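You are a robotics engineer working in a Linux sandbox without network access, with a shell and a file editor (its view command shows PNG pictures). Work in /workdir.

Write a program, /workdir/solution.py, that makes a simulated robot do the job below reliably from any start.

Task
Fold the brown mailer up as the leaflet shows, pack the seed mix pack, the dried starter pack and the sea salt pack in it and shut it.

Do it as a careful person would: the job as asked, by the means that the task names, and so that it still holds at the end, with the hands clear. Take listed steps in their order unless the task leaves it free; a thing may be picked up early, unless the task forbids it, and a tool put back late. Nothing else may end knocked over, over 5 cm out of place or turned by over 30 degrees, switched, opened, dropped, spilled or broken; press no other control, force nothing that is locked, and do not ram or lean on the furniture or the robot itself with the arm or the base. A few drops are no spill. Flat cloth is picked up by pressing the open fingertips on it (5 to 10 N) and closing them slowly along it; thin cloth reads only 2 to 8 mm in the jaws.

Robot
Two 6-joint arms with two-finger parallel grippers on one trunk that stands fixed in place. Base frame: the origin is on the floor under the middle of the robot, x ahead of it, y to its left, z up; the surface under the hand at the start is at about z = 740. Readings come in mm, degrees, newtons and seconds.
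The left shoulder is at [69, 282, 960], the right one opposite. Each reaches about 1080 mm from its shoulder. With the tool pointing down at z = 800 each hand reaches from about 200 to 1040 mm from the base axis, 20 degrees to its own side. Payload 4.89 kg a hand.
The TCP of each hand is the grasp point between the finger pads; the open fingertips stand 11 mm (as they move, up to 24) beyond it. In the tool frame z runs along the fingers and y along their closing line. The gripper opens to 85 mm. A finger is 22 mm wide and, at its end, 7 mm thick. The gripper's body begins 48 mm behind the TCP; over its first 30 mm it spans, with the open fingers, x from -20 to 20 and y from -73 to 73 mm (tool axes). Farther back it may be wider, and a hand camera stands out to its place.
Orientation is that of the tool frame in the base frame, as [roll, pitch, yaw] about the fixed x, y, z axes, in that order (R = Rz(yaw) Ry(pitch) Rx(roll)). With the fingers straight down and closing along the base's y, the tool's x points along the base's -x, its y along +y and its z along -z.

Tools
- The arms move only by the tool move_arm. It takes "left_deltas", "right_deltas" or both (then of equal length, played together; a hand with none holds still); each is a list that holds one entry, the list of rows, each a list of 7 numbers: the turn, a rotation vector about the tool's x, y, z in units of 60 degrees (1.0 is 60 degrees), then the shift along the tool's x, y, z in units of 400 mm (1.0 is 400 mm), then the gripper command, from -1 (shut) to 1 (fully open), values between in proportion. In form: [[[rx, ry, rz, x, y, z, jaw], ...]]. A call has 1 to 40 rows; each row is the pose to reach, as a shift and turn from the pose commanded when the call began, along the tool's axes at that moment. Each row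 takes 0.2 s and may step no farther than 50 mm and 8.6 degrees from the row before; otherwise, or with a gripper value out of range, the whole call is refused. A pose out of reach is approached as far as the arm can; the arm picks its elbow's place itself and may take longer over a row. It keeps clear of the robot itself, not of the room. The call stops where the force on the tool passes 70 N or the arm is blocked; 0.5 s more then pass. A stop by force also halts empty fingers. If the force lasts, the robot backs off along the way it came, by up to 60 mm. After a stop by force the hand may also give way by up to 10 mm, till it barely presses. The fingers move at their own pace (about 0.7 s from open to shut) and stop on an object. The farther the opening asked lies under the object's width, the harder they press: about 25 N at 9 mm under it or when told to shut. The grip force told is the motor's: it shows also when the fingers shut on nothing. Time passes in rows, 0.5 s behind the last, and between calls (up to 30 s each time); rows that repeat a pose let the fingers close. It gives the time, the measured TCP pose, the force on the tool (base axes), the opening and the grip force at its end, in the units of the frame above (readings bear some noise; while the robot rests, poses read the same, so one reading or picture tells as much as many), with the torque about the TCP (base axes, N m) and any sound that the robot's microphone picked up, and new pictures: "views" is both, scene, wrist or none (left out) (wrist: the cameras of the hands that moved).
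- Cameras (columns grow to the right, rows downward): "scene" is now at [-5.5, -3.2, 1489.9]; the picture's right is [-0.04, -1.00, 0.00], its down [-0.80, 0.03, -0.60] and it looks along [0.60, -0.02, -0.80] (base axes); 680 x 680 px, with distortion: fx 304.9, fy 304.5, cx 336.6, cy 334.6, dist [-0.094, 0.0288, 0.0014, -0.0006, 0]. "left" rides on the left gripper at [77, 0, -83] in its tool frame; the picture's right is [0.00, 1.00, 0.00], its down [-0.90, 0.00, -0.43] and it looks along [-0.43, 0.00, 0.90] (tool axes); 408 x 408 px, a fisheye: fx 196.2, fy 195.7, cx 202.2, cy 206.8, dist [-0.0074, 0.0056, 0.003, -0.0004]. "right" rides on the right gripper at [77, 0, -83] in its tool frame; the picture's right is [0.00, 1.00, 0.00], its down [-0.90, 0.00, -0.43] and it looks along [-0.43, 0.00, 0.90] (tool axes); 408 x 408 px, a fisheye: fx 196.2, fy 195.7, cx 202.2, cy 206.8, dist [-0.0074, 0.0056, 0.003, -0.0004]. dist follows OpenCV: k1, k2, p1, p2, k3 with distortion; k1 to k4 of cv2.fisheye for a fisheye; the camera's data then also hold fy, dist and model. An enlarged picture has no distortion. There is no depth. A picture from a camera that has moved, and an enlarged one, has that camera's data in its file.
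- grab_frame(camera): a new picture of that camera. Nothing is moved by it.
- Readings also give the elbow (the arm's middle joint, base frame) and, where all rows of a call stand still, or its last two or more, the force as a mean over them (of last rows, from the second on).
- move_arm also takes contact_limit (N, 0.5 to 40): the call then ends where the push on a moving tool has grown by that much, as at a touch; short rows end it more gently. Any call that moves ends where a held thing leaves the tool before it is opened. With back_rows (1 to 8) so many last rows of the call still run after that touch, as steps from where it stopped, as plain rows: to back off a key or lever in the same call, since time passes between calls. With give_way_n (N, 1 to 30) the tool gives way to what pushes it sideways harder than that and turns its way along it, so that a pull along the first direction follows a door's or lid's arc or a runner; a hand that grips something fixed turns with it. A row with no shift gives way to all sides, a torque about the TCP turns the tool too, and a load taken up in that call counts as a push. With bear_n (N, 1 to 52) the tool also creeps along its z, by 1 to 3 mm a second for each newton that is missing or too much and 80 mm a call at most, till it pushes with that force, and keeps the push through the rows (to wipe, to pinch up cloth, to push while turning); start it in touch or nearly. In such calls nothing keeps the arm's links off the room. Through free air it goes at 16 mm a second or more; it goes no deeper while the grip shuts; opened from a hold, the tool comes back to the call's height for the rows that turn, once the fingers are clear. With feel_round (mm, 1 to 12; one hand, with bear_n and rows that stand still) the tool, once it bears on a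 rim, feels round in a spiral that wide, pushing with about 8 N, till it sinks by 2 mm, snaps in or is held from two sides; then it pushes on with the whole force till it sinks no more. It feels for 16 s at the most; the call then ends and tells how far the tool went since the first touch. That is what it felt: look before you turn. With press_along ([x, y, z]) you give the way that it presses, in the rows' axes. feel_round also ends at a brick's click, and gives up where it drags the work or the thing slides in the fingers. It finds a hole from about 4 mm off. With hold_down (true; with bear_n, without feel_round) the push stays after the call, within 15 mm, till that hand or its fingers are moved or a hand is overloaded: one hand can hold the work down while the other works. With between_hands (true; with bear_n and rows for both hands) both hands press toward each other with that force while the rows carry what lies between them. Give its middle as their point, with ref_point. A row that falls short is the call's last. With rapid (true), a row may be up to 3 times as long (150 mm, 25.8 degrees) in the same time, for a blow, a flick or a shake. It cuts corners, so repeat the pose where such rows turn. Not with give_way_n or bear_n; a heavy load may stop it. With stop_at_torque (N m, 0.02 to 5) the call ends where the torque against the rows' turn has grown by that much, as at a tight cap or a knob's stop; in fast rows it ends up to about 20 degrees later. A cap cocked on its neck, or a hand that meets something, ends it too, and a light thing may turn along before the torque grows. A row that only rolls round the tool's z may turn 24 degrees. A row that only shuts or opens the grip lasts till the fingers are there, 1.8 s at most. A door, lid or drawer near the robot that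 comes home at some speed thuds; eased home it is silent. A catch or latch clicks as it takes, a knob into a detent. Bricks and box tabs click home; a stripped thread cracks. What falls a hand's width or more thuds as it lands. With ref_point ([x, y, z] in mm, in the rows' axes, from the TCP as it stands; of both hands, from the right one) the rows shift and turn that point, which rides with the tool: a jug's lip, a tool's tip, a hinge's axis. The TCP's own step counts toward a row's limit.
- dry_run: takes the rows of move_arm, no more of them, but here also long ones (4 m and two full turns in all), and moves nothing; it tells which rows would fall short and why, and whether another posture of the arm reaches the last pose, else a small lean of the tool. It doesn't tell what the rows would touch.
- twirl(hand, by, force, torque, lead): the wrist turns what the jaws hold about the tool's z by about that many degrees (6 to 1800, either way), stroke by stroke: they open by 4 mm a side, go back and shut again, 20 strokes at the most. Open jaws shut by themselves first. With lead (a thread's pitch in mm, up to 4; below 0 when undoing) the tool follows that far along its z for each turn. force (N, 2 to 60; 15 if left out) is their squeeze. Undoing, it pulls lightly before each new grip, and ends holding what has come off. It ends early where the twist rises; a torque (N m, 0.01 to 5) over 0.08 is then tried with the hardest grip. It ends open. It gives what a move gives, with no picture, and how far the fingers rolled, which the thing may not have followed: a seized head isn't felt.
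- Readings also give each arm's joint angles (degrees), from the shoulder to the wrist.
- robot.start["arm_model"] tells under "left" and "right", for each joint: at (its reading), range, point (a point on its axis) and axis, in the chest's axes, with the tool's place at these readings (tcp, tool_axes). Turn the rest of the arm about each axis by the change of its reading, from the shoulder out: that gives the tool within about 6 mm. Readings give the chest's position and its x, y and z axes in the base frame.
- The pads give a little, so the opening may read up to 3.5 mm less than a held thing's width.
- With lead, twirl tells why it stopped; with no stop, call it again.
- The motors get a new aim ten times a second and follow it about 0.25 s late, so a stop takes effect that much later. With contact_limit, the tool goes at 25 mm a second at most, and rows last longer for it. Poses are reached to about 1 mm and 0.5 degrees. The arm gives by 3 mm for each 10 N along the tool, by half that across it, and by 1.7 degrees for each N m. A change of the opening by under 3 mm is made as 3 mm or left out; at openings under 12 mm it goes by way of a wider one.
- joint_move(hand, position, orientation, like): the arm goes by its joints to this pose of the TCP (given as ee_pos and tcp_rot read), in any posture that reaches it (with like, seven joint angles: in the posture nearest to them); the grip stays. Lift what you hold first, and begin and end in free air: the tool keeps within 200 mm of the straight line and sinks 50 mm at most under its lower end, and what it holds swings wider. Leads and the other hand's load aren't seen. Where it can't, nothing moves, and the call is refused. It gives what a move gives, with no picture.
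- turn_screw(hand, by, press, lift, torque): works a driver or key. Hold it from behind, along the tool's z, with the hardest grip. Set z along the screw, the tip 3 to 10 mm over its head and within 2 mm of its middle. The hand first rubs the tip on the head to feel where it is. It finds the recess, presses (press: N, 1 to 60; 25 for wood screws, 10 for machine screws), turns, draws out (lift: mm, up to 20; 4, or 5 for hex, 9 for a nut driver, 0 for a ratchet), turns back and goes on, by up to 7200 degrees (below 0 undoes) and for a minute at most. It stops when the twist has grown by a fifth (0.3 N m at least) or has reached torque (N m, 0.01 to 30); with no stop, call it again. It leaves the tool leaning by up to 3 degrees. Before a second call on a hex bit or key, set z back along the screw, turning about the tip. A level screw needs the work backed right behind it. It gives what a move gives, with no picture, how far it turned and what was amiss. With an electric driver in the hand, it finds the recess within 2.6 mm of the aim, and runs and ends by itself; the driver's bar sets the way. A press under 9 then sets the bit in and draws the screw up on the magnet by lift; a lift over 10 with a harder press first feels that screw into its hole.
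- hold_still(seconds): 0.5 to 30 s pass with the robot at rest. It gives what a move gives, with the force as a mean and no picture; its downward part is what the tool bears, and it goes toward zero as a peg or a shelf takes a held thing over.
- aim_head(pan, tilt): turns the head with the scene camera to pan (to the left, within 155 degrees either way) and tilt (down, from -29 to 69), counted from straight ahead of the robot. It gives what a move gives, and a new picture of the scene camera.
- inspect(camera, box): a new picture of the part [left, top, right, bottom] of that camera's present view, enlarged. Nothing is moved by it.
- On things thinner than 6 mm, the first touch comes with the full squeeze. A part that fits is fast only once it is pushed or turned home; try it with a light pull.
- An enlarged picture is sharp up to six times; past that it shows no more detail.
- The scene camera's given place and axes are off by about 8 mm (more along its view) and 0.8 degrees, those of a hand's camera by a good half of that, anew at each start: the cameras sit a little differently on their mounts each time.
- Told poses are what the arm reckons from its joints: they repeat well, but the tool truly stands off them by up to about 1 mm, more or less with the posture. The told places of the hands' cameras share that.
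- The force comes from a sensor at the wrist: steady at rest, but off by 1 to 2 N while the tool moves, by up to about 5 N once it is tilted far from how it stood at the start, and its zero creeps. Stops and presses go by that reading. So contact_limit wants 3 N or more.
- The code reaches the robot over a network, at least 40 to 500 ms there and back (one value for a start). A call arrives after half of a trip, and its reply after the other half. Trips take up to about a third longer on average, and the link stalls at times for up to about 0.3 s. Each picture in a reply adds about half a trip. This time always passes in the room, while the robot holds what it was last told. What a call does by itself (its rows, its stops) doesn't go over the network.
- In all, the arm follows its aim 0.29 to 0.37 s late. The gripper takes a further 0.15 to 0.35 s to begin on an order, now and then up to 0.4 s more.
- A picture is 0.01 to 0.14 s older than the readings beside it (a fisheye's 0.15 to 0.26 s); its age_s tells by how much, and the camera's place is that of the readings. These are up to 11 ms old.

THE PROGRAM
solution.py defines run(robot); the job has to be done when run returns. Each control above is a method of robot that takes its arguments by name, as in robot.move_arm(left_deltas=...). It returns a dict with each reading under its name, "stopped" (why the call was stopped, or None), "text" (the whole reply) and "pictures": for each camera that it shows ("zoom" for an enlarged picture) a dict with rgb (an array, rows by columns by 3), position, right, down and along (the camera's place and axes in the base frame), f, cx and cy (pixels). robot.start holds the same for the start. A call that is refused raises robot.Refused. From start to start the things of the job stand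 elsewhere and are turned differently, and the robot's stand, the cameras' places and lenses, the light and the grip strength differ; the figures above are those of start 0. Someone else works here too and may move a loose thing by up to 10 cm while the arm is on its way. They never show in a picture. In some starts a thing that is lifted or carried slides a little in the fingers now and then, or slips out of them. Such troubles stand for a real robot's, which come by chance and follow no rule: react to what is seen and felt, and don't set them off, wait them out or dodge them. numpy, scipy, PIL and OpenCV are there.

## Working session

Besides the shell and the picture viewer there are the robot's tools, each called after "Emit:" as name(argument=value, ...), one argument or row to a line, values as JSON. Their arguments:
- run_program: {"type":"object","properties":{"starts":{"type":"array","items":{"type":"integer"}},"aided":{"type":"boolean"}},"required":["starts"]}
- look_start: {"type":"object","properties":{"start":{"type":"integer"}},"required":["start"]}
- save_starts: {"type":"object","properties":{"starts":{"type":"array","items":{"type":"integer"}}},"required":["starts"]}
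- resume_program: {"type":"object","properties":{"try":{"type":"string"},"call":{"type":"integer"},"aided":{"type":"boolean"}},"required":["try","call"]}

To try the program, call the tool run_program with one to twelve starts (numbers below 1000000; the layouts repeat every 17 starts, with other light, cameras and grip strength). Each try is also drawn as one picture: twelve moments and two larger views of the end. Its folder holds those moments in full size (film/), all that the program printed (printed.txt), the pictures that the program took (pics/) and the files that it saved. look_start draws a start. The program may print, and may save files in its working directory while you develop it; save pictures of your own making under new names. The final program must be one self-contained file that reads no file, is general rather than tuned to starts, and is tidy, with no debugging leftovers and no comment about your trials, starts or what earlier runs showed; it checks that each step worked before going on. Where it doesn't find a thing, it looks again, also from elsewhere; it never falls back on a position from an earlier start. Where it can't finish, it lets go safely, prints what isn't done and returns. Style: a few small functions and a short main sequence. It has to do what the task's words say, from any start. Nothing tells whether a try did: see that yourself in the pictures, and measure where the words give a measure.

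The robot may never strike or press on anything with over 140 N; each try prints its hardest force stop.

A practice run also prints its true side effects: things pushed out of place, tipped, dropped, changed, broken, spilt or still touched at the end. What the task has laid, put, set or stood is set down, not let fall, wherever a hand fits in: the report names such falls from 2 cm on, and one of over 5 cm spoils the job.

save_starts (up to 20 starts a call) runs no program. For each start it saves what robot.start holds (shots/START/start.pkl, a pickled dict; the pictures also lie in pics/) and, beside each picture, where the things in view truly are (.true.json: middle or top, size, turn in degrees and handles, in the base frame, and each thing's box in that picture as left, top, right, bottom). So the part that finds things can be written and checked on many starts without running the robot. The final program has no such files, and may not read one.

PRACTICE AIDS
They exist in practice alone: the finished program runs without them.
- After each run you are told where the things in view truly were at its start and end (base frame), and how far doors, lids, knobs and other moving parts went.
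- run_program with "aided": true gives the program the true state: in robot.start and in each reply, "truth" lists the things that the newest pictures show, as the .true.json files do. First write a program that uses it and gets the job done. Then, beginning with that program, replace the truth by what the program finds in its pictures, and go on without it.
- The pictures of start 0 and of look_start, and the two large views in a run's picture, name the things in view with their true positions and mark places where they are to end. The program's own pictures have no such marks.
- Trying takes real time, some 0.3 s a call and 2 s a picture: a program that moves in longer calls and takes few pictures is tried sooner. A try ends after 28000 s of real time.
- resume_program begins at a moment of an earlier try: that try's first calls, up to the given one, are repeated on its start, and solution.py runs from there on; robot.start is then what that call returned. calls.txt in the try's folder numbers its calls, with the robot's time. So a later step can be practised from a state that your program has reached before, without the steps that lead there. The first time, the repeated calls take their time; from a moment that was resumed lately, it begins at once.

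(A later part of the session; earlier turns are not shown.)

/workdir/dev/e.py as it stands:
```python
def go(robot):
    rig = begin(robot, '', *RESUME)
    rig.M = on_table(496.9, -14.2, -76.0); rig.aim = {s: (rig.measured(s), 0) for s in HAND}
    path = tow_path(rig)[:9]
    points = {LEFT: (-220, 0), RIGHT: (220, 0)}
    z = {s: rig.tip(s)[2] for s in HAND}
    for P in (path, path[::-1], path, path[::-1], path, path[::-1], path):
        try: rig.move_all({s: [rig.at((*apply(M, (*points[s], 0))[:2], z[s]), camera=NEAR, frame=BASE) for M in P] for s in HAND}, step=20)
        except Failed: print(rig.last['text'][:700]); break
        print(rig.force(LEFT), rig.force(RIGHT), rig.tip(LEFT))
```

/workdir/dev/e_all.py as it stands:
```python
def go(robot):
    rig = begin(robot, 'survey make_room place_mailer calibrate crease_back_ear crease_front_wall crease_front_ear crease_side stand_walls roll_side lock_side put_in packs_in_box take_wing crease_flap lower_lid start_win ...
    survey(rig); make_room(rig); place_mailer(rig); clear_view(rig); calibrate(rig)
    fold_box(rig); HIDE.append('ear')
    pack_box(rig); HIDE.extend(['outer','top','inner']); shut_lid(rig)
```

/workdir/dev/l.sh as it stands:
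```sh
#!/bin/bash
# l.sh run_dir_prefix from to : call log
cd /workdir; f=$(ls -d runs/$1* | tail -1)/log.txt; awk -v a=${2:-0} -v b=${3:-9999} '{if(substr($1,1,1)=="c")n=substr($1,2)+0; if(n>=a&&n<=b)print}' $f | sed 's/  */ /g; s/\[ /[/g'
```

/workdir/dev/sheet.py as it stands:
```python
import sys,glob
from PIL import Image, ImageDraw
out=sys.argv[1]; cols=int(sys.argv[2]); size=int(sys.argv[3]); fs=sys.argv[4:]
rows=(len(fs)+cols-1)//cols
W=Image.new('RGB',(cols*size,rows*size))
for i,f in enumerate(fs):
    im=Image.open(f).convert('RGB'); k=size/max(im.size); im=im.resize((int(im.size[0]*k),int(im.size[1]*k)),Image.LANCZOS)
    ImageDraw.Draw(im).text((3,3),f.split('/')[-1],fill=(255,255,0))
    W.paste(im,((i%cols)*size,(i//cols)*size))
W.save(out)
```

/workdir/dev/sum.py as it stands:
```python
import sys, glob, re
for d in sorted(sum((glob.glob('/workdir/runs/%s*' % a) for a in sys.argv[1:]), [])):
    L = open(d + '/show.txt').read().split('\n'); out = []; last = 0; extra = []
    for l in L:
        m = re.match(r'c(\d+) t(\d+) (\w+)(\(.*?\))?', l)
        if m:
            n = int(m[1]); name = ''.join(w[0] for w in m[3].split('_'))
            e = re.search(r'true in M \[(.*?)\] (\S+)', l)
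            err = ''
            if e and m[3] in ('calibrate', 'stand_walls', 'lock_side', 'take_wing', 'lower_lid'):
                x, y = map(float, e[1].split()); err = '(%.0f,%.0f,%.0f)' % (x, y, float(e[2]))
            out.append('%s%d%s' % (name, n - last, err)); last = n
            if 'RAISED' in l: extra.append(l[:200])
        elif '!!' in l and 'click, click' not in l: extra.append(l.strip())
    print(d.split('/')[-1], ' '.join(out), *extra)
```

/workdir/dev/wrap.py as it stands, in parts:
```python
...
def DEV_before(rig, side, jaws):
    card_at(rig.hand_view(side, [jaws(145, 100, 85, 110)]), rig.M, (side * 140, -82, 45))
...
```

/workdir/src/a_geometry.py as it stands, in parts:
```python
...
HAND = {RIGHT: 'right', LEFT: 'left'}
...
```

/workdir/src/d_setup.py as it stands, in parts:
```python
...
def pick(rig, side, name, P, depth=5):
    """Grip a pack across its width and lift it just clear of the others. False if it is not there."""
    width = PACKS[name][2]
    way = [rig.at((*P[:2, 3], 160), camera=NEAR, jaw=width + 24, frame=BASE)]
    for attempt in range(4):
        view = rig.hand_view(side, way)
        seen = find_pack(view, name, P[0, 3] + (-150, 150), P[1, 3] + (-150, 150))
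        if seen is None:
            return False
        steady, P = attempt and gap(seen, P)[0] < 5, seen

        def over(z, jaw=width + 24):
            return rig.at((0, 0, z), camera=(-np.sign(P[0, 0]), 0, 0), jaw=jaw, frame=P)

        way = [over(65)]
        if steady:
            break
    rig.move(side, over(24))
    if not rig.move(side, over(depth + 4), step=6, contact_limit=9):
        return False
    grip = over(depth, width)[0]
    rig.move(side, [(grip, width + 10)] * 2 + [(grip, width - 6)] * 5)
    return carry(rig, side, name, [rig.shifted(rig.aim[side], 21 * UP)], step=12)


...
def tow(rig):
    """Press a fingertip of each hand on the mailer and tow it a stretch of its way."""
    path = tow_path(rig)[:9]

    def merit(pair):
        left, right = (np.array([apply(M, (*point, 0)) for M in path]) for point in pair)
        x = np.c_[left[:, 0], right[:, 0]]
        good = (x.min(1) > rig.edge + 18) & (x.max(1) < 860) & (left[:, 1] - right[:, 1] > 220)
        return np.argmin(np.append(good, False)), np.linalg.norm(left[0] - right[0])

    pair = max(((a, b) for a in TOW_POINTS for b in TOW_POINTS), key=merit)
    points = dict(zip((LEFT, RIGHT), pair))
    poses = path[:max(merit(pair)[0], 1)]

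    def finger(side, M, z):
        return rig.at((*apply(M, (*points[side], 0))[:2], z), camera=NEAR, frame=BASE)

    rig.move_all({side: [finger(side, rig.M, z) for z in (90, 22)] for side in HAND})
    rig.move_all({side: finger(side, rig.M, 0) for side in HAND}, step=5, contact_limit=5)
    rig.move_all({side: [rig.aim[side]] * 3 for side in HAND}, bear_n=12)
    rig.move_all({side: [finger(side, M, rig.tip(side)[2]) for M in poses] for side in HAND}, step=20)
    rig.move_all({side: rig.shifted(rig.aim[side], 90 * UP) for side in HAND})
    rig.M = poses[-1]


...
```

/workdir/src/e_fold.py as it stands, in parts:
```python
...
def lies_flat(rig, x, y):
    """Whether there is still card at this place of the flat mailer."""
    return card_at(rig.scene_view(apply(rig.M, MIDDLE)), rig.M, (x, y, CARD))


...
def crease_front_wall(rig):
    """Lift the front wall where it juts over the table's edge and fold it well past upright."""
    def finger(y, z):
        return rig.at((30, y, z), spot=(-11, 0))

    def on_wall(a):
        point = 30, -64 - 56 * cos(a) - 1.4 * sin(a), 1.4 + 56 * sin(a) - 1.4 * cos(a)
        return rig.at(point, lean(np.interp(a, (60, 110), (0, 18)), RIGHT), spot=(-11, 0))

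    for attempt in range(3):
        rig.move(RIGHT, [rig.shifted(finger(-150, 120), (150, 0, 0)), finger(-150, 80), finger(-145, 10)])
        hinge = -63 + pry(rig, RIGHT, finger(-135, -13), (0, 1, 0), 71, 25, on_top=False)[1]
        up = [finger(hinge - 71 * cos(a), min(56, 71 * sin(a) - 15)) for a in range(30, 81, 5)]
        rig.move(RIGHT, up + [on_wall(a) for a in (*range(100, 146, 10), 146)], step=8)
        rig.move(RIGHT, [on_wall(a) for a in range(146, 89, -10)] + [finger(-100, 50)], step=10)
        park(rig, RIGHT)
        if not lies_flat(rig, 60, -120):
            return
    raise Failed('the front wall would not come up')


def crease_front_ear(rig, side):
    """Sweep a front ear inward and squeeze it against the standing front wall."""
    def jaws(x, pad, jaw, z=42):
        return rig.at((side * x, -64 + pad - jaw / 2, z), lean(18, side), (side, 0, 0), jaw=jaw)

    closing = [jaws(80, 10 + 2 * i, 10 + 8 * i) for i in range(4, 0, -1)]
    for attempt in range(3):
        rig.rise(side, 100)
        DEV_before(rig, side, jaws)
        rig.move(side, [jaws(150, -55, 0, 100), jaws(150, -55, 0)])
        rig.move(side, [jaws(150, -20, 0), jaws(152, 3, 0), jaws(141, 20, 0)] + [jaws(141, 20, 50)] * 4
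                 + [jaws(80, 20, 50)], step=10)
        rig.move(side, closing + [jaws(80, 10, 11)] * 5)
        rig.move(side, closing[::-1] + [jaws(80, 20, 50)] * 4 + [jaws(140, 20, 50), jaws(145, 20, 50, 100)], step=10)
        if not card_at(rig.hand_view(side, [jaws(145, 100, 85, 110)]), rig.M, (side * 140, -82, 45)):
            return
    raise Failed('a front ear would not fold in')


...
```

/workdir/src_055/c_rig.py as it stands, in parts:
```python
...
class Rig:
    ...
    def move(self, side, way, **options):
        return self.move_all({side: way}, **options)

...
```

Emit:
resume_program(
  try="057_start13",
  call=57,
  aided=true,
)

```text
start 13: the program ran to its end; ended at 106 s after 4 calls; force stops 1, the hardest at 70 N; side effects: kit box left inner is still touched; picture: runs/059_start13/film.png
truly, at the start (base frame, mm): brown mailer middle [584.0, 129.0, 741.0], turned -57.0 degrees; seed mix pack middle [751.0, 452.0, 748.0], turned 104.0 degrees; brown mailer inside top [587.0, 131.0, 743.0], turned -57.0 degrees; dried starter pack middle [488.0, 523.0, 748.0], turned -74.0 degrees; sea salt pack middle [506.0, -212.0, 748.0], turned 151.0 degrees; brown mailer right front ear middle [576.0, -37.0, 741.0], turned to -0.0 degrees (shut 90.0, open 0.0); brown mailer left inner wall middle [462.0, 314.0, 741.0], turned to 0.0 degrees (shut 90.0, open 0.0); brown mailer right outer wall middle [664.0, 9.0, 741.0], turned to 0.0 degrees (shut 90.0, open 0.0); brown mailer right wall top middle [685.0, -23.0, 741.0], turned to 0.0 degrees (shut 90.0, open 0.0); brown mailer front wall middle [501.0, 74.0, 741.0], turned to 0.0 degrees (shut 90.0, open 0.0); brown mailer left wall top middle [483.0, 282.0, 741.0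], turned to 0.0 degrees (shut 90.0, open 0.0); brown mailer right inner wall middle [706.0, -55.0, 741.0], turned to 0.0 degrees (shut 90.0, open 0.0); brown mailer left back ear middle [592.0, 295.0, 741.0], turned to 0.0 degrees (shut 90.0, open 0.0); brown mailer left outer wall middle [505.0, 249.0, 741.0], turned to 0.0 degrees (shut 90.0, open 0.0); brown mailer left lid wing middle [681.0, 341.0, 741.0], turned to 0.0 degrees (shut 90.0, open 0.0); brown mailer right back ear middle [740.0, 72.0, 741.0], turned to 0.0 degrees (shut 90.0, open 0.0)
truly, at the end (base frame, mm): brown mailer middle [484.0, -11.0, 741.0], turned -81.0 degrees; seed mix pack middle [751.0, 452.0, 748.0], turned 104.0 degrees; brown mailer inside top [488.0, -10.0, 743.0], turned -81.0 degrees; dried starter pack middle [488.0, 523.0, 748.0], turned -74.0 degrees; sea salt pack middle [497.0, -369.0, 748.0], turned -180.0 degrees; brown mailer right inner wall middle [518.0, -229.0, 741.0], turned to 0.1 degrees (shut 90.0, open 0.0); brown mailer left inner wall middle [450.0, 208.0, 741.0], turned to 0.1 degrees (shut 90.0, open 0.0); brown mailer right wall top middle [512.0, -191.0, 742.0], turned to -0.1 degrees (shut 90.0, open 0.0); brown mailer left wall top middle [456.0, 170.0, 742.0], turned to -0.1 degrees (shut 90.0, open 0.0); brown mailer right outer wall middle [506.0, -153.0, 742.0], turned to 0.0 degrees (shut 90.0, open 0.0); brown mailer left outer wall middle [462.0, 132.0, 742.0], turned to 0.0 degrees (shut 90.0, open 0.0); brown mailer left back ear middle [561.0, 137.0, 742.0], turned to 0.1 degrees (shut 90.0, open 0.0); brown mailer right back ear middle [602.0, -128.0, 742.0], turned to 0.0 degrees (shut 90.0, open 0.0); brown mailer right front ear middle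 [408.0, -158.0, 742.0], turned to 0.0 degrees (shut 90.0, open 0.0); brown mailer left front ear middle [367.0, 107.0, 742.0], turned to 0.0 degrees (shut 90.0, open 0.0); brown mailer left lid wing middle [661.0, 142.0, 742.0], turned to 0.0 degrees (shut 90.0, open 0.0)
truly, parts that move: brown mailer right front ear turns from 90 (shut) to 0 (open) degrees: -0 at the start, -0 to -0 on the way, 0 at the end; brown mailer left inner wall turns from 90 (shut) to 0 (open) degrees: 0 at the start, 0 to 0.1 on the way, 0.1 at the end; brown mailer right outer wall turns from 90 (shut) to 0 (open) degrees: 0 at the start, 0 to 0 on the way, 0 at the end; brown mailer right wall top turns from 90 (shut) to 0 (open) degrees: 0 at the start, -0.1 to 0 on the way, -0.1 at the end; brown mailer front wall turns from 90 (shut) to 0 (open) degrees: 0 at the start, 0 to 0 on the way, 0 at the end; brown mailer left wall top turns from 90 (shut) to 0 (open) degrees: 0 at the start, -0.1 to 0 on the way, -0.1 at the end; brown mailer right inner wall turns from 90 (shut) to 0 (open) degrees: 0 at the start, 0 to 0.1 on the way, 0.1 at the end; brown mailer left back ear turns from 90 (shut) to 0 (open) degrees: 0 at the start, 0 to 0.1 on the way, 0.1 at the end
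[ 1.5 -5.9 12.7] [ 1.   4.4 10.6] [-228.1   49.2    2.6]
[-2.  -1.5 12.8] [-2.3 -5.7 13.7] [-220.     0.8    2.7]
clock: 106.0
left_ee_pos: [462.1, 209.8, 766.7]
left_tcp_rot: [-179.8, -0.1, 179.5]
left_force: [-0.3, 0.2, 0.7]
left_ft_torque: [-0.03, -0.04, 0.01]
left_width: 0.0
left_finger_force: 20.0
left_joint angles: [10.2, 21.1, 0.0, 131.4, 152.5, 89.7, 9.8]
left_elbow: [209.1, 386.1, 1356.8]
right_ee_pos: [523.2, -225.9, 768.0]
right_tcp_rot: [-179.6, 0.2, 179.8]
right_force: [0.6, 0.7, 0.3]
right_ft_torque: [-0.12, 0.09, 0.0]
right_width: 0.0
right_finger_force: 20.9
right_joint angles: [7.5, 25.2, 0.0, 123.5, 148.8, 90.4, 7.6]
right_elbow: [238.0, -390.0, 1344.9]
left joints allow a turn about the tool's z of: [180.0, -160.0]
right joints allow a turn about the tool's z of: [160.0, -180.0]
chest
DONE
```

```bash
cd /workdir; for s in 9 16 0; do n=$(grep crease_front_wall runs/057_start$s/show.txt | cut -d' ' -f1 | tr -d c); f=$(printf "runs/057_start$s/pics/%03d_zoom.png" $((n-1))); echo $f; python3 -c "
from PIL import Image; im=Image.open('$f'); w,h=im.size; im.crop((w//5,h*2//5,w*4//5,h)).save('/tmp/z$s.png')"; done; python3 dev/sheet.py /tmp/o.png 3 420 /tmp/z9.png /tmp/z16.png /tmp/z0.png
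```

```text
runs/057_start9/pics/171_zoom.png
runs/057_start16/pics/160_zoom.png
runs/057_start0/pics/148_zoom.pngTraceback (most recent call last):
  File "<string>", line 2, in <module>
    from PIL import Image; im=Image.open('runs/057_start9/pics/171_zoom.png'); w,h=im.size; im.crop((w//5,h*2//5,w*4//5,h)).save('/tmp/z9.png')
                              ~~~~~~~~~~^^^^^^^^^^^^^^^^^^^^^^^^^^^^^^^^^^^^^
    fp = builtins.open(filename, "rb")
FileNotFoundError: [Errno 2] No such file or directory: 'runs/057_start9/pics/171_zoom.png'
Traceback (most recent call last):
  File "<string>", line 2, in <module>
    from PIL import Image; im=Image.open('runs/057_start16/pics/160_zoom.png'); w,h=im.size; im.crop((w//5,h*2//5,w*4//5,h)).save('/tmp/z16.png')
                              ~~~~~~~~~~^^^^^^^^^^^^^^^^^^^^^^^^^^^^^^^^^^^^^^
FileNotFoundError: [Errno 2] No such file or directory: 'runs/057_start16/pics/160_zoom.png'
Traceback (most recent call last):
  File "<string>", line 2, in <module>
    from PIL import Image; im=Image.open('runs/057_start0/pics/148_zoom.png'); w,h=im.size; im.crop((w//5,h*2//5,w*4//5,h)).save('/tmp/z0.png')
                              ~~~~~~~~~~^^^^^^^^^^^^^^^^^^^^^^^^^^^^^^^^^^^^^
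FileNotFoundError: [Errno 2] No such file or directory: 'runs/057_start0/pics/148_zoom.png'
Traceback (most recent call last):
  File "/workdir/dev/sheet.py", line 7, in <module>
    im=Image.open(f).convert('RGB'); k=size/max(im.size); im=im.resize((int(im.size[0]*k),int(im.size[1]*k)),Image.LANCZOS)
       ~~~~~~~~~~^^^
FileNotFoundError: [Errno 2] No such file or directory: '/tmp/z9.png'
```

View /tmp/o.png

```text
The path /tmp/o.png does not exist. Please provide a valid path.
```

```bash
cd /workdir; ls runs/057_start9/pics | wc -l; ls runs/057_start9/pics | grep png | tr '\n' ' ' | cut -c1-1500; grep crease_front_wall runs/057_start9/show.txt
```

```text
222
000_left.png 000_right.png 000_scene.png 002_scene.png 003_zoom.png 004_zoom.png 006_right.png 009_right.png 011_right.png 015_left.png 018_left.png 020_left.png 023_zoom.png 024_zoom.png 026_zoom.png 027_zoom.png 028_zoom.png 031_left.png 033_left.png 043_zoom.png 044_zoom.png 045_zoom.png 048_left.png 050_left.png 063_zoom.png 064_zoom.png 065_zoom.png 068_left.png 070_left.png 082_zoom.png 083_zoom.png 085_zoom.png 086_zoom.png 087_zoom.png 094_zoom.png 102_zoom.png 109_zoom.png 110_zoom.png 114_zoom.png 117_right.png 119_right.png 122_right.png 126_left.png 128_left.png 130_left.png 133_zoom.png 138_zoom.png 154_zoom.png 155_zoom.png 163_zoom.png 179_zoom.png 180_zoom.png 188_zoom.png 203_zoom.png 204_zoom.png 205_zoom.png 207_right.png 214_right.png 215_zoom.png 224_zoom.png 226_left.png 233_left.png 234_zoom.png 242_zoom.png 257_zoom.png 258_zoom.png 266_zoom.png 274_zoom.png 281_zoom.png 293_zoom.png 297_zoom.png 312_zoom.png 313_zoom.png 317_zoom.png 331_zoom.png 339_zoom.png 340_zoom.png 341_zoom.png 343_left.png 345_left.png 355_zoom.png 357_left.png 360_zoom.png 362_zoom.png 363_zoom.png 364_zoom.png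 365_zoom.png 367_left.png 369_left.png 379_zoom.png 381_left.png 384_zoom.png 386_zoom.png 387_zoom.png 388_zoom.png 389_zoom.png 391_right.png 393_right.png 403_zoom.png 406_right.png 409_zoom.png 411_zoom.png 415_zoom.png 421_zoom.png 424_zoom.png 427_zoom.png 437_zoom.png 446_zoom.png 450_left.png 455_right.png 459_zoom.png 
c172 t291 crease_front_wall true in M [0.4 3.9] 0.6 tilt 0 |FW=72 LBE=89 RBE=90
```

```bash
cd /workdir; python3 -c "
from PIL import Image; im=Image.open('runs/057_start9/pics/203_zoom.png'); w,h=im.size; im.crop((w//5,h*2//5,w*4//5,h*9//10)).save('/tmp/z9.png')"; python3 dev/sheet.py /tmp/o.png 3 408 /tmp/z9.png runs/057_start9/pics/214_right.png runs/057_start9/pics/455_right.png
```

```text
(no output)
```

View /tmp/o.png

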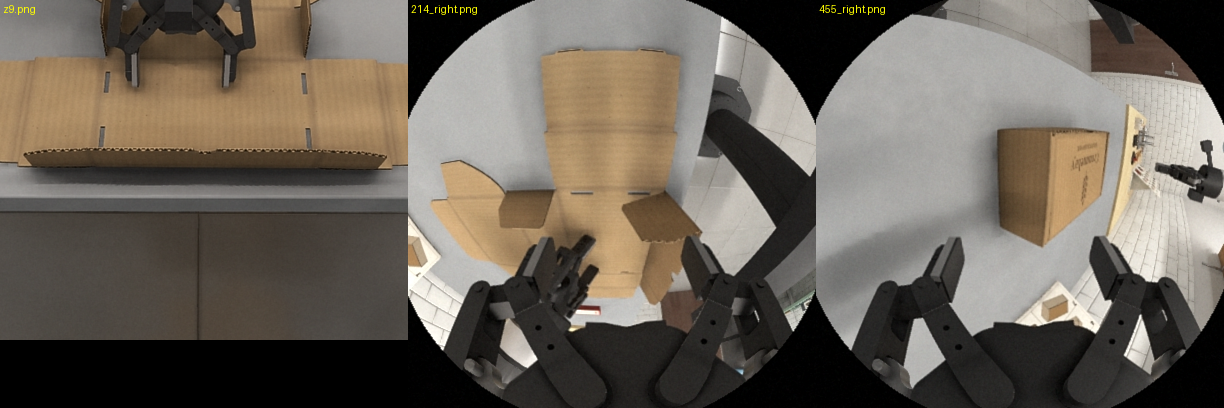

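```bash
cd /workdir; dev/l.sh 057_start0 40 51 | cut -c1-150; echo; dev/l.sh 057_start9 25 35 | cut -c1-150; echo; dev/l.sh 057_start16 25 34 | cut -c1-150
```

```text
c41 t70 r n13 goal [351.6 83.1 160. ] at [351.1 82.2 160.7] w74.4 F[0.3 -0.4 0.1] 
c43 t72 r n6 goal [350.8 85. 65. ] at [350.9 84.9 65.2] w74.4 F[0.2 -0.1 0.3] 
 >> c45 sea salt pack [667. -329. 748.] -> [659. -394. 748.] tilt 0
c45 t73 r n2 goal [351.1 86.4 24. ] at [350.9 86.8 24.7] w74.4 F[-0.1 -0.8 0.6] 
c46 t74 r n3 cont=9 goal [351.1 86.4 9. ] at [350.9 87. 10.3] w74.4 F[-0.6 -1. 2.4] 
c47 t77 r n7 goal [351.1 86.4 4. ] at [351.1 86.7 3.8] w43.9 F[0.3 -0.1 0.6] 
c48 t78 r n2 goal [351.1 86.5 24.9] at [351.1 86.4 24.7] w43.9 F[0.3 -0.4 -0.3] 
c49 t80 r n4 goal [351.1 86.5 30.7] at [351.1 86.4 30.7] w70.3 F[0.2 -0.4 -0.1] 
c50 t82 r n4 goal [351.1 86.4 160. ] at [351.2 86.5 160.8] w70.3 F[0.2 -0.8 0. ] 
c51 t84 r n9 goal [579.1 -93.7 270. ] at [578.7 -93.9 269.3] w85.2 F[-0. -0.5 -0.5] 
c51 t84 l n9 goal [-443.4 -283.7 270. ] at [-443. -283.5 270.3] w85.2 F[0. -0.6 -0.5] 
 fit [648. 32.1] -100.5 share 1.00

c25 t43 l n11 goal [-179.4 -173.4 160. ] at [-178.7 -173.5 160.1] w79.1 F[0.7 -0.4 0.7] 
c27 t45 l n7 goal [-180.4 -171.1 65. ] at [-180. -171.4 64.9] w79.1 F[-0.2 -0.3 0.6] 
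 >> c29 dried starter pack [519. 232. 748.] -> [557. 288. 748.] tilt 0
c29 t46 l n2 goal [-181.6 -170.9 24. ] at [-181.7 -171.2 24.4] w79.1 F[0.7 -0.9 0.9] 
 >> c30 dried starter pack [557. 288. 748.] -> [574. 312. 748.] tilt 0
c30 t48 l n3 cont=9 goal [-181.6 -170.9 9. ] at [-181.3 -170.8 9.3] w79.1 F[0.8 -0.9 0.7] 
c31 t50 l n7 goal [-181.6 -170.9 3.8] at [-181.4 -170.6 4.5] w49.1 F[-0.1 0.1 0.2] 
c32 t52 l n2 goal [-181.5 -170.8 25.1] at [-181.4 -171. 25.2] w49.1 F[0.4 -0.5 -1.1] 
c33 t54 l n4 goal [-181.5 -170.9 31.7] at [-181.5 -170.9 31.9] w75.3 F[0. -0.3 -1. ] 
c34 t56 l n4 goal [-181.5 -170.9 159.9] at [-181.5 -170.8 160. ] w75.3 F[-0.2 -0.1 0. ] 
c35 t58 r n10 goal [579.3 -40.7 270. ] at [579.2 -39.9 270. ] w85.3 F[-0.4 -0.5 0.3] 
c35 t58 l n10 goal [-382.2 -436.9 270. ] at [-383.6 -436.1 270. ] w85.3 F[1.3 0.6 -0.2] 
 fit [608.2 0.1] -112.4 share 1.00

c25 t47 l n13 goal [-236. 232.2 160. ] at [-235.9 232.7 160.1] w79.1 F[-0. -0.4 0.4] 
 >> c27 seed mix pack [739. 330. 748.] -> [756. 392. 748.] tilt 0
c27 t50 l n7 goal [-237.1 233.9 65. ] at [-238.1 233.9 64.8] w79.1 F[0.2 0.2 0.7] 
c29 t52 l n5 goal [-289.6 272.1 65. ] at [-289.6 272.3 65.1] w79.1 F[0.8 -0.1 0.2] 
c31 t54 l n2 goal [-288.4 270.5 24. ] at [-287.8 270.4 23.9] w79.1 F[0.2 0.2 0.4] 
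c32 t55 l n3 cont=9 goal [-288.4 270.5 9. ] at [-289.1 270.8 9.3] w79.1 F[-0. -0.3 0.4] 
c33 t58 l n7 goal [-288.4 270.5 3.8] at [-288.7 270.4 4.4] w54.0 F[0.2 0. 0. ] 
 >> c34 seed mix pack [757. 393. 748.] -> [757. 393. 769.] tilt 0
c34 t59 l n2 goal [-288.5 270.4 24.7] at [-288.7 270.5 25.5] w54.0 F[-0.3 0.1 -1. ] 
 >> c35 seed mix pack [757. 393. 769.] -> [722. 369. 770.] tilt 0
```

```bash
cd /workdir; cat > dev/sub.py <<'EOF'
def sub(path, *pairs):
    s = open(path).read()
    for a, b in pairs:
        assert s.count(a) == 1, (path, a, s.count(a))
        s = s.replace(a, b)
    open(path, 'w').write(s)
EOF
python3 - <<'EOF'
import sys; sys.path.insert(0,'dev')
from sub import sub
sub('src/d_setup.py',
("for M in poses] for side in HAND}, step=20)", "for M in poses] for side in HAND},\n                 step=20, contact_limit=25)"),
("way = [over(65)]", "way = [over(34)]"),
("    rig.move(side, over(24))\n", ""))
sub('src/e_fold.py', ("        DEV_before(rig, side, jaws)\n", ""), ("lies_flat(rig, 60, -120)", "lies_flat(rig, 60, -90)"))
EOF
cp dev/e_all.py dev/e.py; dev/b.sh; for s in 0 1 9 16; do dev/s.sh 057_start$s crease_flap | sed -n 2,3p | cut -c60-120 | tr '\n' ' '; echo; done; dev/s.sh 057_start9 lock_side 2 | cut -c1-130
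```

```text
8] w0.0 F[1.1 -0.7 0.6]  w0.0 F[1.1 1.1 3.5]  
1] w0.0 F[0.9 0.8 1.1]  w0.0 F[1.1 1.8 4.2]  
4] w0.0 F[0.4 -0.4 1.4]  w0.0 F[-0.8 1.5 3.5]  
7] w0.0 F[0.8 -0.9 1. ]  w0.0 F[0.8 0.8 4.2]  
runs/057_start9
c277 t516 l n26 goal [-105.5 -14.9 22.2] at [-105.2 -14.4 22.4] w9.2 F[-1. 1.2 0.5] 
c278 t518 l n5 goal [-105.5 -14.9 11.2] at [-105.1 -14.3 22.2] w9.2 F[-3.8 -3.8 28.9] 
c279 t520 l n6 bear=38 goal [-105.5 -14.9 11.2] at [-105. -13.3 15.8] w9.2 F[-3.6 -2.8 29.9] 
c280 t522 l n6 bear=38 goal [-105. -13.3 15.8] at [-104. -11.1 5.5] w12.7 F[-2.9 -6.7 38.1] 
c281 t524 l n6 bear=38 goal [-104. -11.1 5.8] at [-104.4 -10. 5.2] w11.1 F[-5. -7.3 40.1] 
c282 t526 l n6 bear=38 goal [-104.4 -10. 5.2] at [-103.5 -10.9 5.6] w12.4 F[-4. -5.8 40.5] 
c283 t528 l n6 bear=38 goal [-103.6 -10.9 5.8] at [-104.6 -9.8 4.8] w10.8 F[-3.9 -5.5 42.5] 
c284 t530 l n6 bear=38 goal [-104.6 -9.8 4.8] at [-103.8 -11.1 5.6] w12.7 F[-2.9 -5.2 40. ] 
c285 t533 l n6 bear=38 goal [-103.8 -11.1 5.8] at [-104.6 -10.1 5.3] w10.5 F[-3.7 -0.2 37.1] 
 !! c286 heard: click, click
c286 t535 l n6 bear=38 goal [-104.6 -10.1 5.3] at [-103.4 -11.2 3.8] w13.2 F[0.4 -4.8 36.6] 
c287 t538 l n6 bear=30 goal [-103.4 -11.2 3.8] at [-103.1 -11.4 3.8] w14.3 F[1.3 -1.9 32.2] 
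c288 t540 l n4 goal [-102. -15. 22.] at [-103.9 -17.8 10.4] w17.3 F[0.3 0.3 -0.7] 
c289 t540 lock_side(-1,) true in M [-0.4 -2.7] -0.8 tilt 0 |LBE=90 LFE=90 LIW=89 LOW=90 LWT=90 RBE=90 RFE=90 RIW=94 ROW=90 RWT=86 
```

Emit:
run_program(
  starts=[13,19,29,23,32],
  aided=true,
)

```text
start 13: the program ran to its end; ended at 770 s after 371 calls; force stops 0; side effects: none; picture: runs/060_start13/film.png
truly, at the start (base frame, mm): brown mailer middle [584.0, 129.0, 741.0], turned -57.0 degrees; seed mix pack middle [751.0, 452.0, 748.0], turned 104.0 degrees; brown mailer inside top [587.0, 131.0, 743.0], turned -57.0 degrees; dried starter pack middle [488.0, 523.0, 748.0], turned -74.0 degrees; sea salt pack middle [506.0, -212.0, 748.0], turned 151.0 degrees; brown mailer right front ear middle [576.0, -37.0, 741.0], turned to -0.0 degrees (shut 90.0, open 0.0); brown mailer left inner wall middle [462.0, 314.0, 741.0], turned to 0.0 degrees (shut 90.0, open 0.0); brown mailer right outer wall middle [664.0, 9.0, 741.0], turned to 0.0 degrees (shut 90.0, open 0.0); brown mailer right wall top middle [685.0, -23.0, 741.0], turned to 0.0 degrees (shut 90.0, open 0.0); brown mailer front wall middle [501.0, 74.0, 741.0], turned to 0.0 degrees (shut 90.0, open 0.0); brown mailer left wall top middle [483.0, 282.0, 741.0], turned to 0.0 degrees (shut 90.0, open 0.0); brown mailer right inner wall middle [706.0, -55.0, 741.0], turned to 0.0 degrees (shut 90.0, open 0.0); brown mailer left back ear middle [592.0, 295.0, 741.0], turned to 0.0 degrees (shut 90.0, open 0.0); brown mailer left outer wall middle [505.0, 249.0, 741.0], turned to 0.0 degrees (shut 90.0, open 0.0); brown mailer left lid wing middle [681.0, 341.0, 741.0], turned to 0.0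 degrees (shut 90.0, open 0.0); brown mailer right back ear middle [740.0, 72.0, 741.0], turned to 0.0 degrees (shut 90.0, open 0.0)
truly, at the end (base frame, mm): brown mailer middle [590.0, 1.0, 741.0], turned -90.0 degrees; brown mailer left wall top middle [590.0, 107.0, 812.0], turned to 91.0 degrees (shut 90.0, open 0.0); brown mailer right wall top middle [590.0, -104.0, 813.0], turned to 83.3 degrees (shut 90.0, open 0.0); brown mailer left outer wall middle [590.0, 110.0, 777.0], turned to 89.6 degrees (shut 90.0, open 0.0); brown mailer right outer wall middle [590.0, -107.0, 777.0], turned to 89.7 degrees (shut 90.0, open 0.0); brown mailer left lid wing middle [590.0, 99.0, 784.0], turned to 89.2 degrees (shut 90.0, open 0.0); brown mailer right lid wing middle [591.0, -96.0, 784.0], turned to 89.2 degrees (shut 90.0, open 0.0); brown mailer left inner wall middle [590.0, 103.0, 777.0], turned to 88.4 degrees (shut 90.0, open 0.0); brown mailer right inner wall middle [590.0, -100.0, 778.0], turned to 96.1 degrees (shut 90.0, open 0.0); brown mailer left front ear middle [554.0, 106.0, 776.0], turned to 89.6 degrees (shut 90.0, open 0.0); brown mailer right front ear middle [555.0, -104.0, 776.0], turned to 89.6 degrees (shut 90.0, open 0.0); brown mailer lid middle [590.0, 1.0, 811.0], turned to 90.4 degrees (shut 90.0, open 0.0); brown mailer tuck flap middle [529.0, 1.0, 777.0], turned to 89.2 degrees (shut 90.0, open 0.0); brown mailer front wall middle [526.0, 1.0, 777.0], turned to 89.2 degrees (shut 90.0, open 0.0); brown mailer back wall middle [653.0, 2.0, 777.0], turned to 91.1 degrees (shut 90.0, open 0.0)
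truly, parts that move: brown mailer right front ear turns from 90 (shut) to 0 (open) degrees: -0 at the start, -7.6 to 168.2 on the way, 89.6 at the end; brown mailer left inner wall turns from 90 (shut) to 0 (open) degrees: 0 at the start, 0 to 108.4 on the way, 88.4 at the end; brown mailer right outer wall turns from 90 (shut) to 0 (open) degrees: 0 at the start, 0 to 90.6 on the way, 89.7 at the end; brown mailer right wall top turns from 90 (shut) to 0 (open) degrees: 0 at the start, -0.7 to 85.5 on the way, 83.3 at the end; brown mailer front wall turns from 90 (shut) to 0 (open) degrees: 0 at the start, 0 to 139.3 on the way, 89.2 at the end; brown mailer left wall top turns from 90 (shut) to 0 (open) degrees: 0 at the start, -0.1 to 91.2 on the way, 91 at the end; brown mailer right inner wall turns from 90 (shut) to 0 (open) degrees: 0 at the start, 0 to 124 on the way, 96.1 at the end; brown mailer left back ear turns from 90 (shut) to 0 (open) degrees: 0 at the start, 0 to 172 on the way, 89.6 at the end
DONE

start 19: the program ran to its end; ended at 791 s after 387 calls; force stops 0; side effects: none; picture: runs/060_start19/film.png
truly, at the start (base frame, mm): brown mailer middle [689.0, 163.0, 741.0], turned 126.0 degrees; seed mix pack middle [760.0, 433.0, 748.0], turned -134.0 degrees; brown mailer inside top [686.0, 161.0, 743.0], turned 126.0 degrees; dried starter pack middle [639.0, 492.0, 748.0], turned 89.0 degrees; sea salt pack middle [631.0, -284.0, 748.0], turned -17.0 degrees; brown mailer left lid wing middle [602.0, -53.0, 741.0], turned to 0.0 degrees (shut 90.0, open 0.0); brown mailer lid middle [530.0, 47.0, 741.0], turned to -0.0 degrees (shut 90.0, open 0.0); brown mailer right inner wall middle [558.0, 342.0, 741.0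], turned to 0.0 degrees (shut 90.0, open 0.0); brown mailer tuck flap middle [453.0, -9.0, 741.0], turned to -0.0 degrees (shut 90.0, open 0.0); brown mailer right wall top middle [581.0, 311.0, 741.0], turned to 0.0 degrees (shut 90.0, open 0.0); brown mailer left back ear middle [689.0, -2.0, 741.0], turned to 0.0 degrees (shut 90.0, open 0.0); brown mailer right front ear middle [689.0, 329.0, 741.0], turned to -0.0 degrees (shut 90.0, open 0.0); brown mailer right outer wall middle [604.0, 280.0, 741.0], turned to 0.0 degrees (shut 90.0, open 0.0); brown mailer back wall middle [608.0, 105.0, 741.0], turned to -0.0 degrees (shut 90.0, open 0.0); brown mailer right back ear middle [531.0, 214.0, 741.0], turned to 0.0 degrees (shut 90.0, open 0.0); brown mailer right lid wing middle [456.0, 147.0, 741.0], turned to 0.0 degrees (shut 90.0, open 0.0)
truly, at the end (base frame, mm): brown mailer middle [590.0, 2.0, 741.0], turned -91.0 degrees; brown mailer left wall top middle [591.0, 107.0, 813.0], turned to 89.6 degrees (shut 90.0, open 0.0); brown mailer right wall top middle [589.0, -104.0, 813.0], turned to 82.3 degrees (shut 90.0, open 0.0); brown mailer left outer wall middle [591.0, 110.0, 777.0], turned to 89.6 degrees (shut 90.0, open 0.0); brown mailer right outer wall middle [589.0, -107.0, 777.0], turned to 89.7 degrees (shut 90.0, open 0.0); brown mailer left lid wing middle [592.0, 99.0, 784.0], turned to 89.1 degrees (shut 90.0, open 0.0); brown mailer right lid wing middle [589.0, -96.0, 784.0], turned to 89.2 degrees (shut 90.0, open 0.0); brown mailer left inner wall middle [591.0, 103.0, 778.0], turned to 89.8 degrees (shut 90.0, open 0.0); brown mailer right inner wall middle [589.0, -100.0, 778.0], turned to 97.0 degrees (shut 90.0, open 0.0);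 brown mailer left front ear middle [556.0, 107.0, 776.0], turned to 89.6 degrees (shut 90.0, open 0.0); brown mailer right front ear middle [553.0, -103.0, 776.0], turned to 89.6 degrees (shut 90.0, open 0.0); brown mailer lid middle [590.0, 2.0, 811.0], turned to 90.2 degrees (shut 90.0, open 0.0); brown mailer tuck flap middle [529.0, 2.0, 778.0], turned to 89.5 degrees (shut 90.0, open 0.0); brown mailer front wall middle [526.0, 2.0, 777.0], turned to 89.2 degrees (shut 90.0, open 0.0); brown mailer back wall middle [653.0, 1.0, 777.0], turned to 91.1 degrees (shut 90.0, open 0.0)
truly, parts that move: brown mailer left lid wing turns from 90 (shut) to 0 (open) degrees: 0 at the start, 0 to 91.5 on the way, 89.1 at the end; brown mailer lid turns from 90 (shut) to 0 (open) degrees: -0 at the start, -2.1 to 90.2 on the way, 90.2 at the end; brown mailer right inner wall turns from 90 (shut) to 0 (open) degrees: 0 at the start, 0 to 123.3 on the way, 97 at the end; brown mailer tuck flap turns from 90 (shut) to 0 (open) degrees: -0 at the start, -0 to 111.9 on the way, 89.5 at the end; brown mailer right wall top turns from 90 (shut) to 0 (open) degrees: 0 at the start, -0.4 to 84.6 on the way, 82.3 at the end; brown mailer left back ear turns from 90 (shut) to 0 (open) degrees: 0 at the start, 0 to 172 on the way, 89.6 at the end; brown mailer right front ear turns from 90 (shut) to 0 (open) degrees: -0 at the start, -6.9 to 170.7 on the way, 89.6 at the end; brown mailer right outer wall turns from 90 (shut) to 0 (open) degrees: 0 at the start, 0 to 92.7 on the way, 89.7 at the end
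DONE

start 29: the program ran to its end; ended at 803 s after 382 calls; force stops 0; side effects: none; picture: runs/060_start29/film.png
truly, at the start (base frame, mm): brown mailer middle [484.0, -55.0, 741.0], turned -88.0 degrees; seed mix pack middle [812.0, 157.0, 748.0], turned 155.0 degrees; brown mailer inside top [488.0, -55.0, 743.0], turned -88.0 degrees; dried starter pack middle [470.0, 280.0, 748.0], turned 48.0 degrees; sea salt pack middle [562.0, -411.0, 748.0], turned 30.0 degrees; brown mailer right lid wing middle [686.0, -172.0, 741.0], turned to 0.0 degrees (shut 90.0, open 0.0); brown mailer right back ear middle [587.0, -186.0, 741.0], turned to 0.0 degrees (shut 90.0, open 0.0); brown mailer right inner wall middle [492.0, -276.0, 741.0], turned to 0.0 degrees (shut 90.0, open 0.0); brown mailer right wall top middle [490.0, -238.0, 741.0], turned to 0.0 degrees (shut 90.0, open 0.0); brown mailer right outer wall middle [489.0, -199.0, 741.0], turned to 0.0 degrees (shut 90.0, open 0.0); brown mailer left inner wall middle [477.0, 166.0, 741.0], turned to 0.0 degrees (shut 90.0, open 0.0); brown mailer left wall top middle [479.0, 128.0, 741.0], turned to 0.0 degrees (shut 90.0, open 0.0); brown mailer left outer wall middle [480.0, 89.0, 741.0], turned to 0.0 degrees (shut 90.0, open 0.0); brown mailer lid middle [682.0, -49.0, 741.0], turned to -0.0 degrees (shut 90.0, open 0.0); brown mailer left back ear middle [578.0, 82.0, 741.0], turned to 0.0 degrees (shut 90.0, open 0.0); brown mailer back wall middle [584.0, -52.0, 741.0], turned to -0.0 degrees (shut 90.0, open 0.0)
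truly, at the end (base frame, mm): brown mailer middle [591.0, -8.0, 741.0], turned -89.0 degrees; brown mailer left wall top middle [589.0, 97.0, 813.0], turned to 89.3 degrees (shut 90.0, open 0.0); brown mailer right wall top middle [593.0, -113.0, 813.0], turned to 85.5 degrees (shut 90.0, open 0.0); brown mailer left outer wall middle [589.0, 101.0, 777.0], turned to 89.6 degrees (shut 90.0, open 0.0); brown mailer right outer wall middle [593.0, -116.0, 777.0], turned to 89.6 degrees (shut 90.0, open 0.0); brown mailer left lid wing middle [589.0, 90.0, 785.0], turned to 89.1 degrees (shut 90.0, open 0.0); brown mailer right lid wing middle [593.0, -105.0, 785.0], turned to 89.2 degrees (shut 90.0, open 0.0); brown mailer left inner wall middle [589.0, 94.0, 778.0], turned to 90.1 degrees (shut 90.0, open 0.0); brown mailer right inner wall middle [593.0, -109.0, 778.0], turned to 93.9 degrees (shut 90.0, open 0.0); brown mailer left front ear middle [553.0, 97.0, 776.0], turned to 89.6 degrees (shut 90.0, open 0.0); brown mailer right front ear middle [557.0, -113.0, 776.0], turned to 89.6 degrees (shut 90.0, open 0.0); brown mailer lid middle [591.0, -8.0, 811.0], turned to 90.0 degrees (shut 90.0, open 0.0); brown mailer tuck flap middle [529.0, -9.0, 778.0], turned to 89.6 degrees (shut 90.0, open 0.0); brown mailer front wall middle [526.0, -9.0, 777.0], turned to 89.2 degrees (shut 90.0, open 0.0); brown mailer back wall middle [654.0, -6.0, 777.0], turned to 91.1 degrees (shut 90.0, open 0.0); leaflet middle [1013.0, -151.0, 873.0], turned -85.0 degrees
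truly, parts that move: brown mailer right lid wing turns from 90 (shut) to 0 (open) degrees: 0 at the start, -0.1 to 91.1 on the way, 89.2 at the end; brown mailer right back ear turns from 90 (shut) to 0 (open) degrees: 0 at the start, 0 to 172 on the way, 89.6 at the end; brown mailer right inner wall turns from 90 (shut) to 0 (open) degrees: 0 at the start, 0 to 121.4 on the way, 93.9 at the end; brown mailer right wall top turns from 90 (shut) to 0 (open) degrees: 0 at the start, -0.1 to 87.9 on the way, 85.5 at the end; brown mailer right outer wall turns from 90 (shut) to 0 (open) degrees: 0 at the start, 0 to 92.4 on the way, 89.6 at the end; brown mailer left inner wall turns from 90 (shut) to 0 (open) degrees: 0 at the start, 0 to 108.7 on the way, 90.1 at the end; brown mailer left wall top turns from 90 (shut) to 0 (open) degrees: 0 at the start, 0 to 99.1 on the way, 89.3 at the end; brown mailer left outer wall turns from 90 (shut) to 0 (open) degrees: 0 at the start, 0 to 90.4 on the way, 89.6 at the end
DONE

start 23: the program ran to its end; ended at 847 s after 378 calls; force stops 0; side effects: none; picture: runs/060_start23/film.png
truly, at the start (base frame, mm): brown mailer middle [645.0, 41.0, 741.0], turned 157.0 degrees; seed mix pack middle [666.0, 415.0, 748.0], turned 140.0 degrees; brown mailer inside top [643.0, 37.0, 743.0], turned 157.0 degrees; dried starter pack middle [595.0, 278.0, 748.0], turned 92.0 degrees; sea salt pack middle [540.0, -364.0, 748.0], turned 77.0 degrees; brown mailer lid middle [566.0, -140.0, 741.0], turned to -0.0 degrees (shut 90.0, open 0.0); brown mailer back wall middle [605.0, -50.0, 741.0], turned to -0.0 degrees (shut 90.0, open 0.0); brown mailer tuck flap middle [529.0, -227.0, 741.0], turned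 to -0.0 degrees (shut 90.0, open 0.0); brown mailer left lid wing middle [680.0, -190.0, 741.0], turned to 0.0 degrees (shut 90.0, open 0.0); brown mailer right lid wing middle [453.0, -92.0, 741.0], turned to 0.0 degrees (shut 90.0, open 0.0); brown mailer left back ear middle [729.0, -102.0, 741.0], turned to 0.0 degrees (shut 90.0, open 0.0); brown mailer right back ear middle [483.0, 4.0, 741.0], turned to 0.0 degrees (shut 90.0, open 0.0); brown mailer left outer wall middle [777.0, -16.0, 741.0], turned to 0.0 degrees (shut 90.0, open 0.0); brown mailer right front ear middle [561.0, 184.0, 741.0], turned to -0.0 degrees (shut 90.0, open 0.0); brown mailer right outer wall middle [512.0, 98.0, 741.0], turned to -0.0 degrees (shut 90.0, open 0.0); brown mailer left wall top middle [813.0, -31.0, 741.0], turned to 0.0 degrees (shut 90.0, open 0.0)
truly, at the end (base frame, mm): brown mailer middle [590.0, -2.0, 741.0], turned -92.0 degrees; brown mailer right wall top middle [587.0, -107.0, 813.0], turned to 82.9 degrees (shut 90.0, open 0.0); brown mailer left wall top middle [594.0, 103.0, 813.0], turned to 89.9 degrees (shut 90.0, open 0.0); brown mailer left outer wall middle [594.0, 106.0, 777.0], turned to 89.6 degrees (shut 90.0, open 0.0); brown mailer right outer wall middle [586.0, -111.0, 777.0], turned to 89.7 degrees (shut 90.0, open 0.0); brown mailer left lid wing middle [594.0, 95.0, 784.0], turned to 89.2 degrees (shut 90.0, open 0.0); brown mailer right lid wing middle [587.0, -100.0, 784.0], turned to 89.2 degrees (shut 90.0, open 0.0); brown mailer right inner wall middle [587.0, -104.0, 778.0], turned to 96.5 degrees (shut 90.0, open 0.0); brown mailer left inner wall middle [593.0, 99.0, 778.0], turned to 89.5 degrees (shut 90.0, open 0.0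); brown mailer left front ear middle [558.0, 104.0, 776.0], turned to 89.6 degrees (shut 90.0, open 0.0); brown mailer right front ear middle [551.0, -106.0, 776.0], turned to 89.6 degrees (shut 90.0, open 0.0); brown mailer lid middle [590.0, -2.0, 811.0], turned to 90.4 degrees (shut 90.0, open 0.0); brown mailer tuck flap middle [529.0, 0.0, 777.0], turned to 89.2 degrees (shut 90.0, open 0.0); brown mailer back wall middle [653.0, -4.0, 777.0], turned to 91.1 degrees (shut 90.0, open 0.0); brown mailer front wall middle [526.0, 0.0, 777.0], turned to 89.2 degrees (shut 90.0, open 0.0)
truly, parts that move: brown mailer lid turns from 90 (shut) to 0 (open) degrees: -0 at the start, -2.1 to 90.4 on the way, 90.4 at the end; brown mailer back wall turns from 90 (shut) to 0 (open) degrees: -0 at the start, -0 to 91.1 on the way, 91.1 at the end; brown mailer tuck flap turns from 90 (shut) to 0 (open) degrees: -0 at the start, -0 to 111.7 on the way, 89.2 at the end; brown mailer left lid wing turns from 90 (shut) to 0 (open) degrees: 0 at the start, -0.3 to 91.1 on the way, 89.2 at the end; brown mailer right lid wing turns from 90 (shut) to 0 (open) degrees: 0 at the start, 0 to 91.1 on the way, 89.2 at the end; brown mailer left back ear turns from 90 (shut) to 0 (open) degrees: 0 at the start, 0 to 172 on the way, 89.6 at the end; brown mailer right back ear turns from 90 (shut) to 0 (open) degrees: 0 at the start, 0 to 172 on the way, 89.6 at the end; brown mailer left outer wall turns from 90 (shut) to 0 (open) degrees: 0 at the start, 0 to 90.4 on the way, 89.6 at the end
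DONE

start 32: the program ran to its end; ended at 795 s after 387 calls; force stops 0; side effects: none; picture: runs/060_start32/film.png
truly, at the start (base frame, mm): brown mailer middle [775.0, 163.0, 741.0], turned 138.0 degrees; seed mix pack middle [936.0, 391.0, 748.0], turned -22.0 degrees; brown mailer inside top [772.0, 160.0, 743.0], turned 138.0 degrees; dried starter pack middle [669.0, 458.0, 748.0], turned -127.0 degrees; sea salt pack middle [729.0, -255.0, 748.0], turned -101.0 degrees; brown mailer tuck flap middle [582.0, -55.0, 741.0], turned to -0.0 degrees (shut 90.0, open 0.0); brown mailer lid middle [644.0, 15.0, 741.0], turned to -0.0 degrees (shut 90.0, open 0.0); brown mailer left lid wing middle [736.0, -67.0, 741.0], turned to 0.0 degrees (shut 90.0, open 0.0); brown mailer right lid wing middle [551.0, 97.0, 741.0], turned to 0.0 degrees (shut 90.0, open 0.0); brown mailer right inner wall middle [610.0, 310.0, 741.0], turned to 0.0 degrees (shut 90.0, open 0.0); brown mailer back wall middle [709.0, 88.0, 741.0], turned to -0.0 degrees (shut 90.0, open 0.0); brown mailer right wall top middle [638.0, 284.0, 741.0], turned to 0.0 degrees (shut 90.0, open 0.0); brown mailer right front ear middle [740.0, 325.0, 741.0], turned to -0.0 degrees (shut 90.0, open 0.0); brown mailer left back ear middle [810.0, 1.0, 741.0], turned to 0.0 degrees (shut 90.0, open 0.0); brown mailer right outer wall middle [667.0, 258.0, 741.0], turned to 0.0 degrees (shut 90.0, open 0.0); brown mailer right back ear middle [610.0, 178.0, 741.0], turned to 0.0 degrees (shut 90.0, open 0.0)
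truly, at the end (base frame, mm): brown mailer middle [618.0, 0.0, 741.0], turned -90.0 degrees; brown mailer right wall top middle [618.0, -105.0, 813.0], turned to 85.3 degrees (shut 90.0, open 0.0); brown mailer left wall top middle [619.0, 105.0, 813.0], turned to 89.3 degrees (shut 90.0, open 0.0); brown mailer right outer wall middle [618.0, -109.0, 777.0], turned to 89.6 degrees (shut 90.0, open 0.0); brown mailer left outer wall middle [619.0, 108.0, 777.0], turned to 89.6 degrees (shut 90.0, open 0.0); brown mailer right lid wing middle [619.0, -98.0, 783.0], turned to 89.2 degrees (shut 90.0, open 0.0); brown mailer left lid wing middle [619.0, 97.0, 783.0], turned to 89.2 degrees (shut 90.0, open 0.0); brown mailer right inner wall middle [618.0, -102.0, 778.0], turned to 94.1 degrees (shut 90.0, open 0.0); brown mailer left inner wall middle [619.0, 101.0, 778.0], turned to 90.1 degrees (shut 90.0, open 0.0); brown mailer left front ear middle [583.0, 105.0, 776.0], turned to 89.6 degrees (shut 90.0, open 0.0); brown mailer right front ear middle [583.0, -105.0, 776.0], turned to 89.6 degrees (shut 90.0, open 0.0); brown mailer lid middle [619.0, 0.0, 810.0], turned to 91.0 degrees (shut 90.0, open 0.0); brown mailer back wall middle [682.0, 0.0, 777.0], turned to 91.1 degrees (shut 90.0, open 0.0); brown mailer tuck flap middle [557.0, 0.0, 776.0], turned to 88.6 degrees (shut 90.0, open 0.0); brown mailer front wall middle [554.0, 0.0, 777.0], turned to 89.3 degrees (shut 90.0, open 0.0)
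truly, parts that move: brown mailer tuck flap turns from 90 (shut) to 0 (open) degrees: -0 at the start, -0 to 112.4 on the way, 88.6 at the end; brown mailer lid turns from 90 (shut) to 0 (open) degrees: -0 at the start, -4.3 to 91.1 on the way, 91 at the end; brown mailer left lid wing turns from 90 (shut) to 0 (open) degrees: 0 at the start, -0.4 to 91.1 on the way, 89.2 at the end; brown mailer right lid wing turns from 90 (shut) to 0 (open) degrees: 0 at the start, 0 to 90.6 on the way, 89.2 at the end; brown mailer right inner wall turns from 90 (shut) to 0 (open) degrees: 0 at the start, 0 to 122.7 on the way, 94.1 at the end; brown mailer back wall turns from 90 (shut) to 0 (open) degrees: -0 at the start, -0 to 91.1 on the way, 91.1 at the end; brown mailer right wall top turns from 90 (shut) to 0 (open) degrees: 0 at the start, -0.6 to 87.7 on the way, 85.3 at the end; brown mailer right front ear turns from 90 (shut) to 0 (open) degrees: -0 at the start, -6.8 to 171.4 on the way, 89.6 at the end
DONE
```

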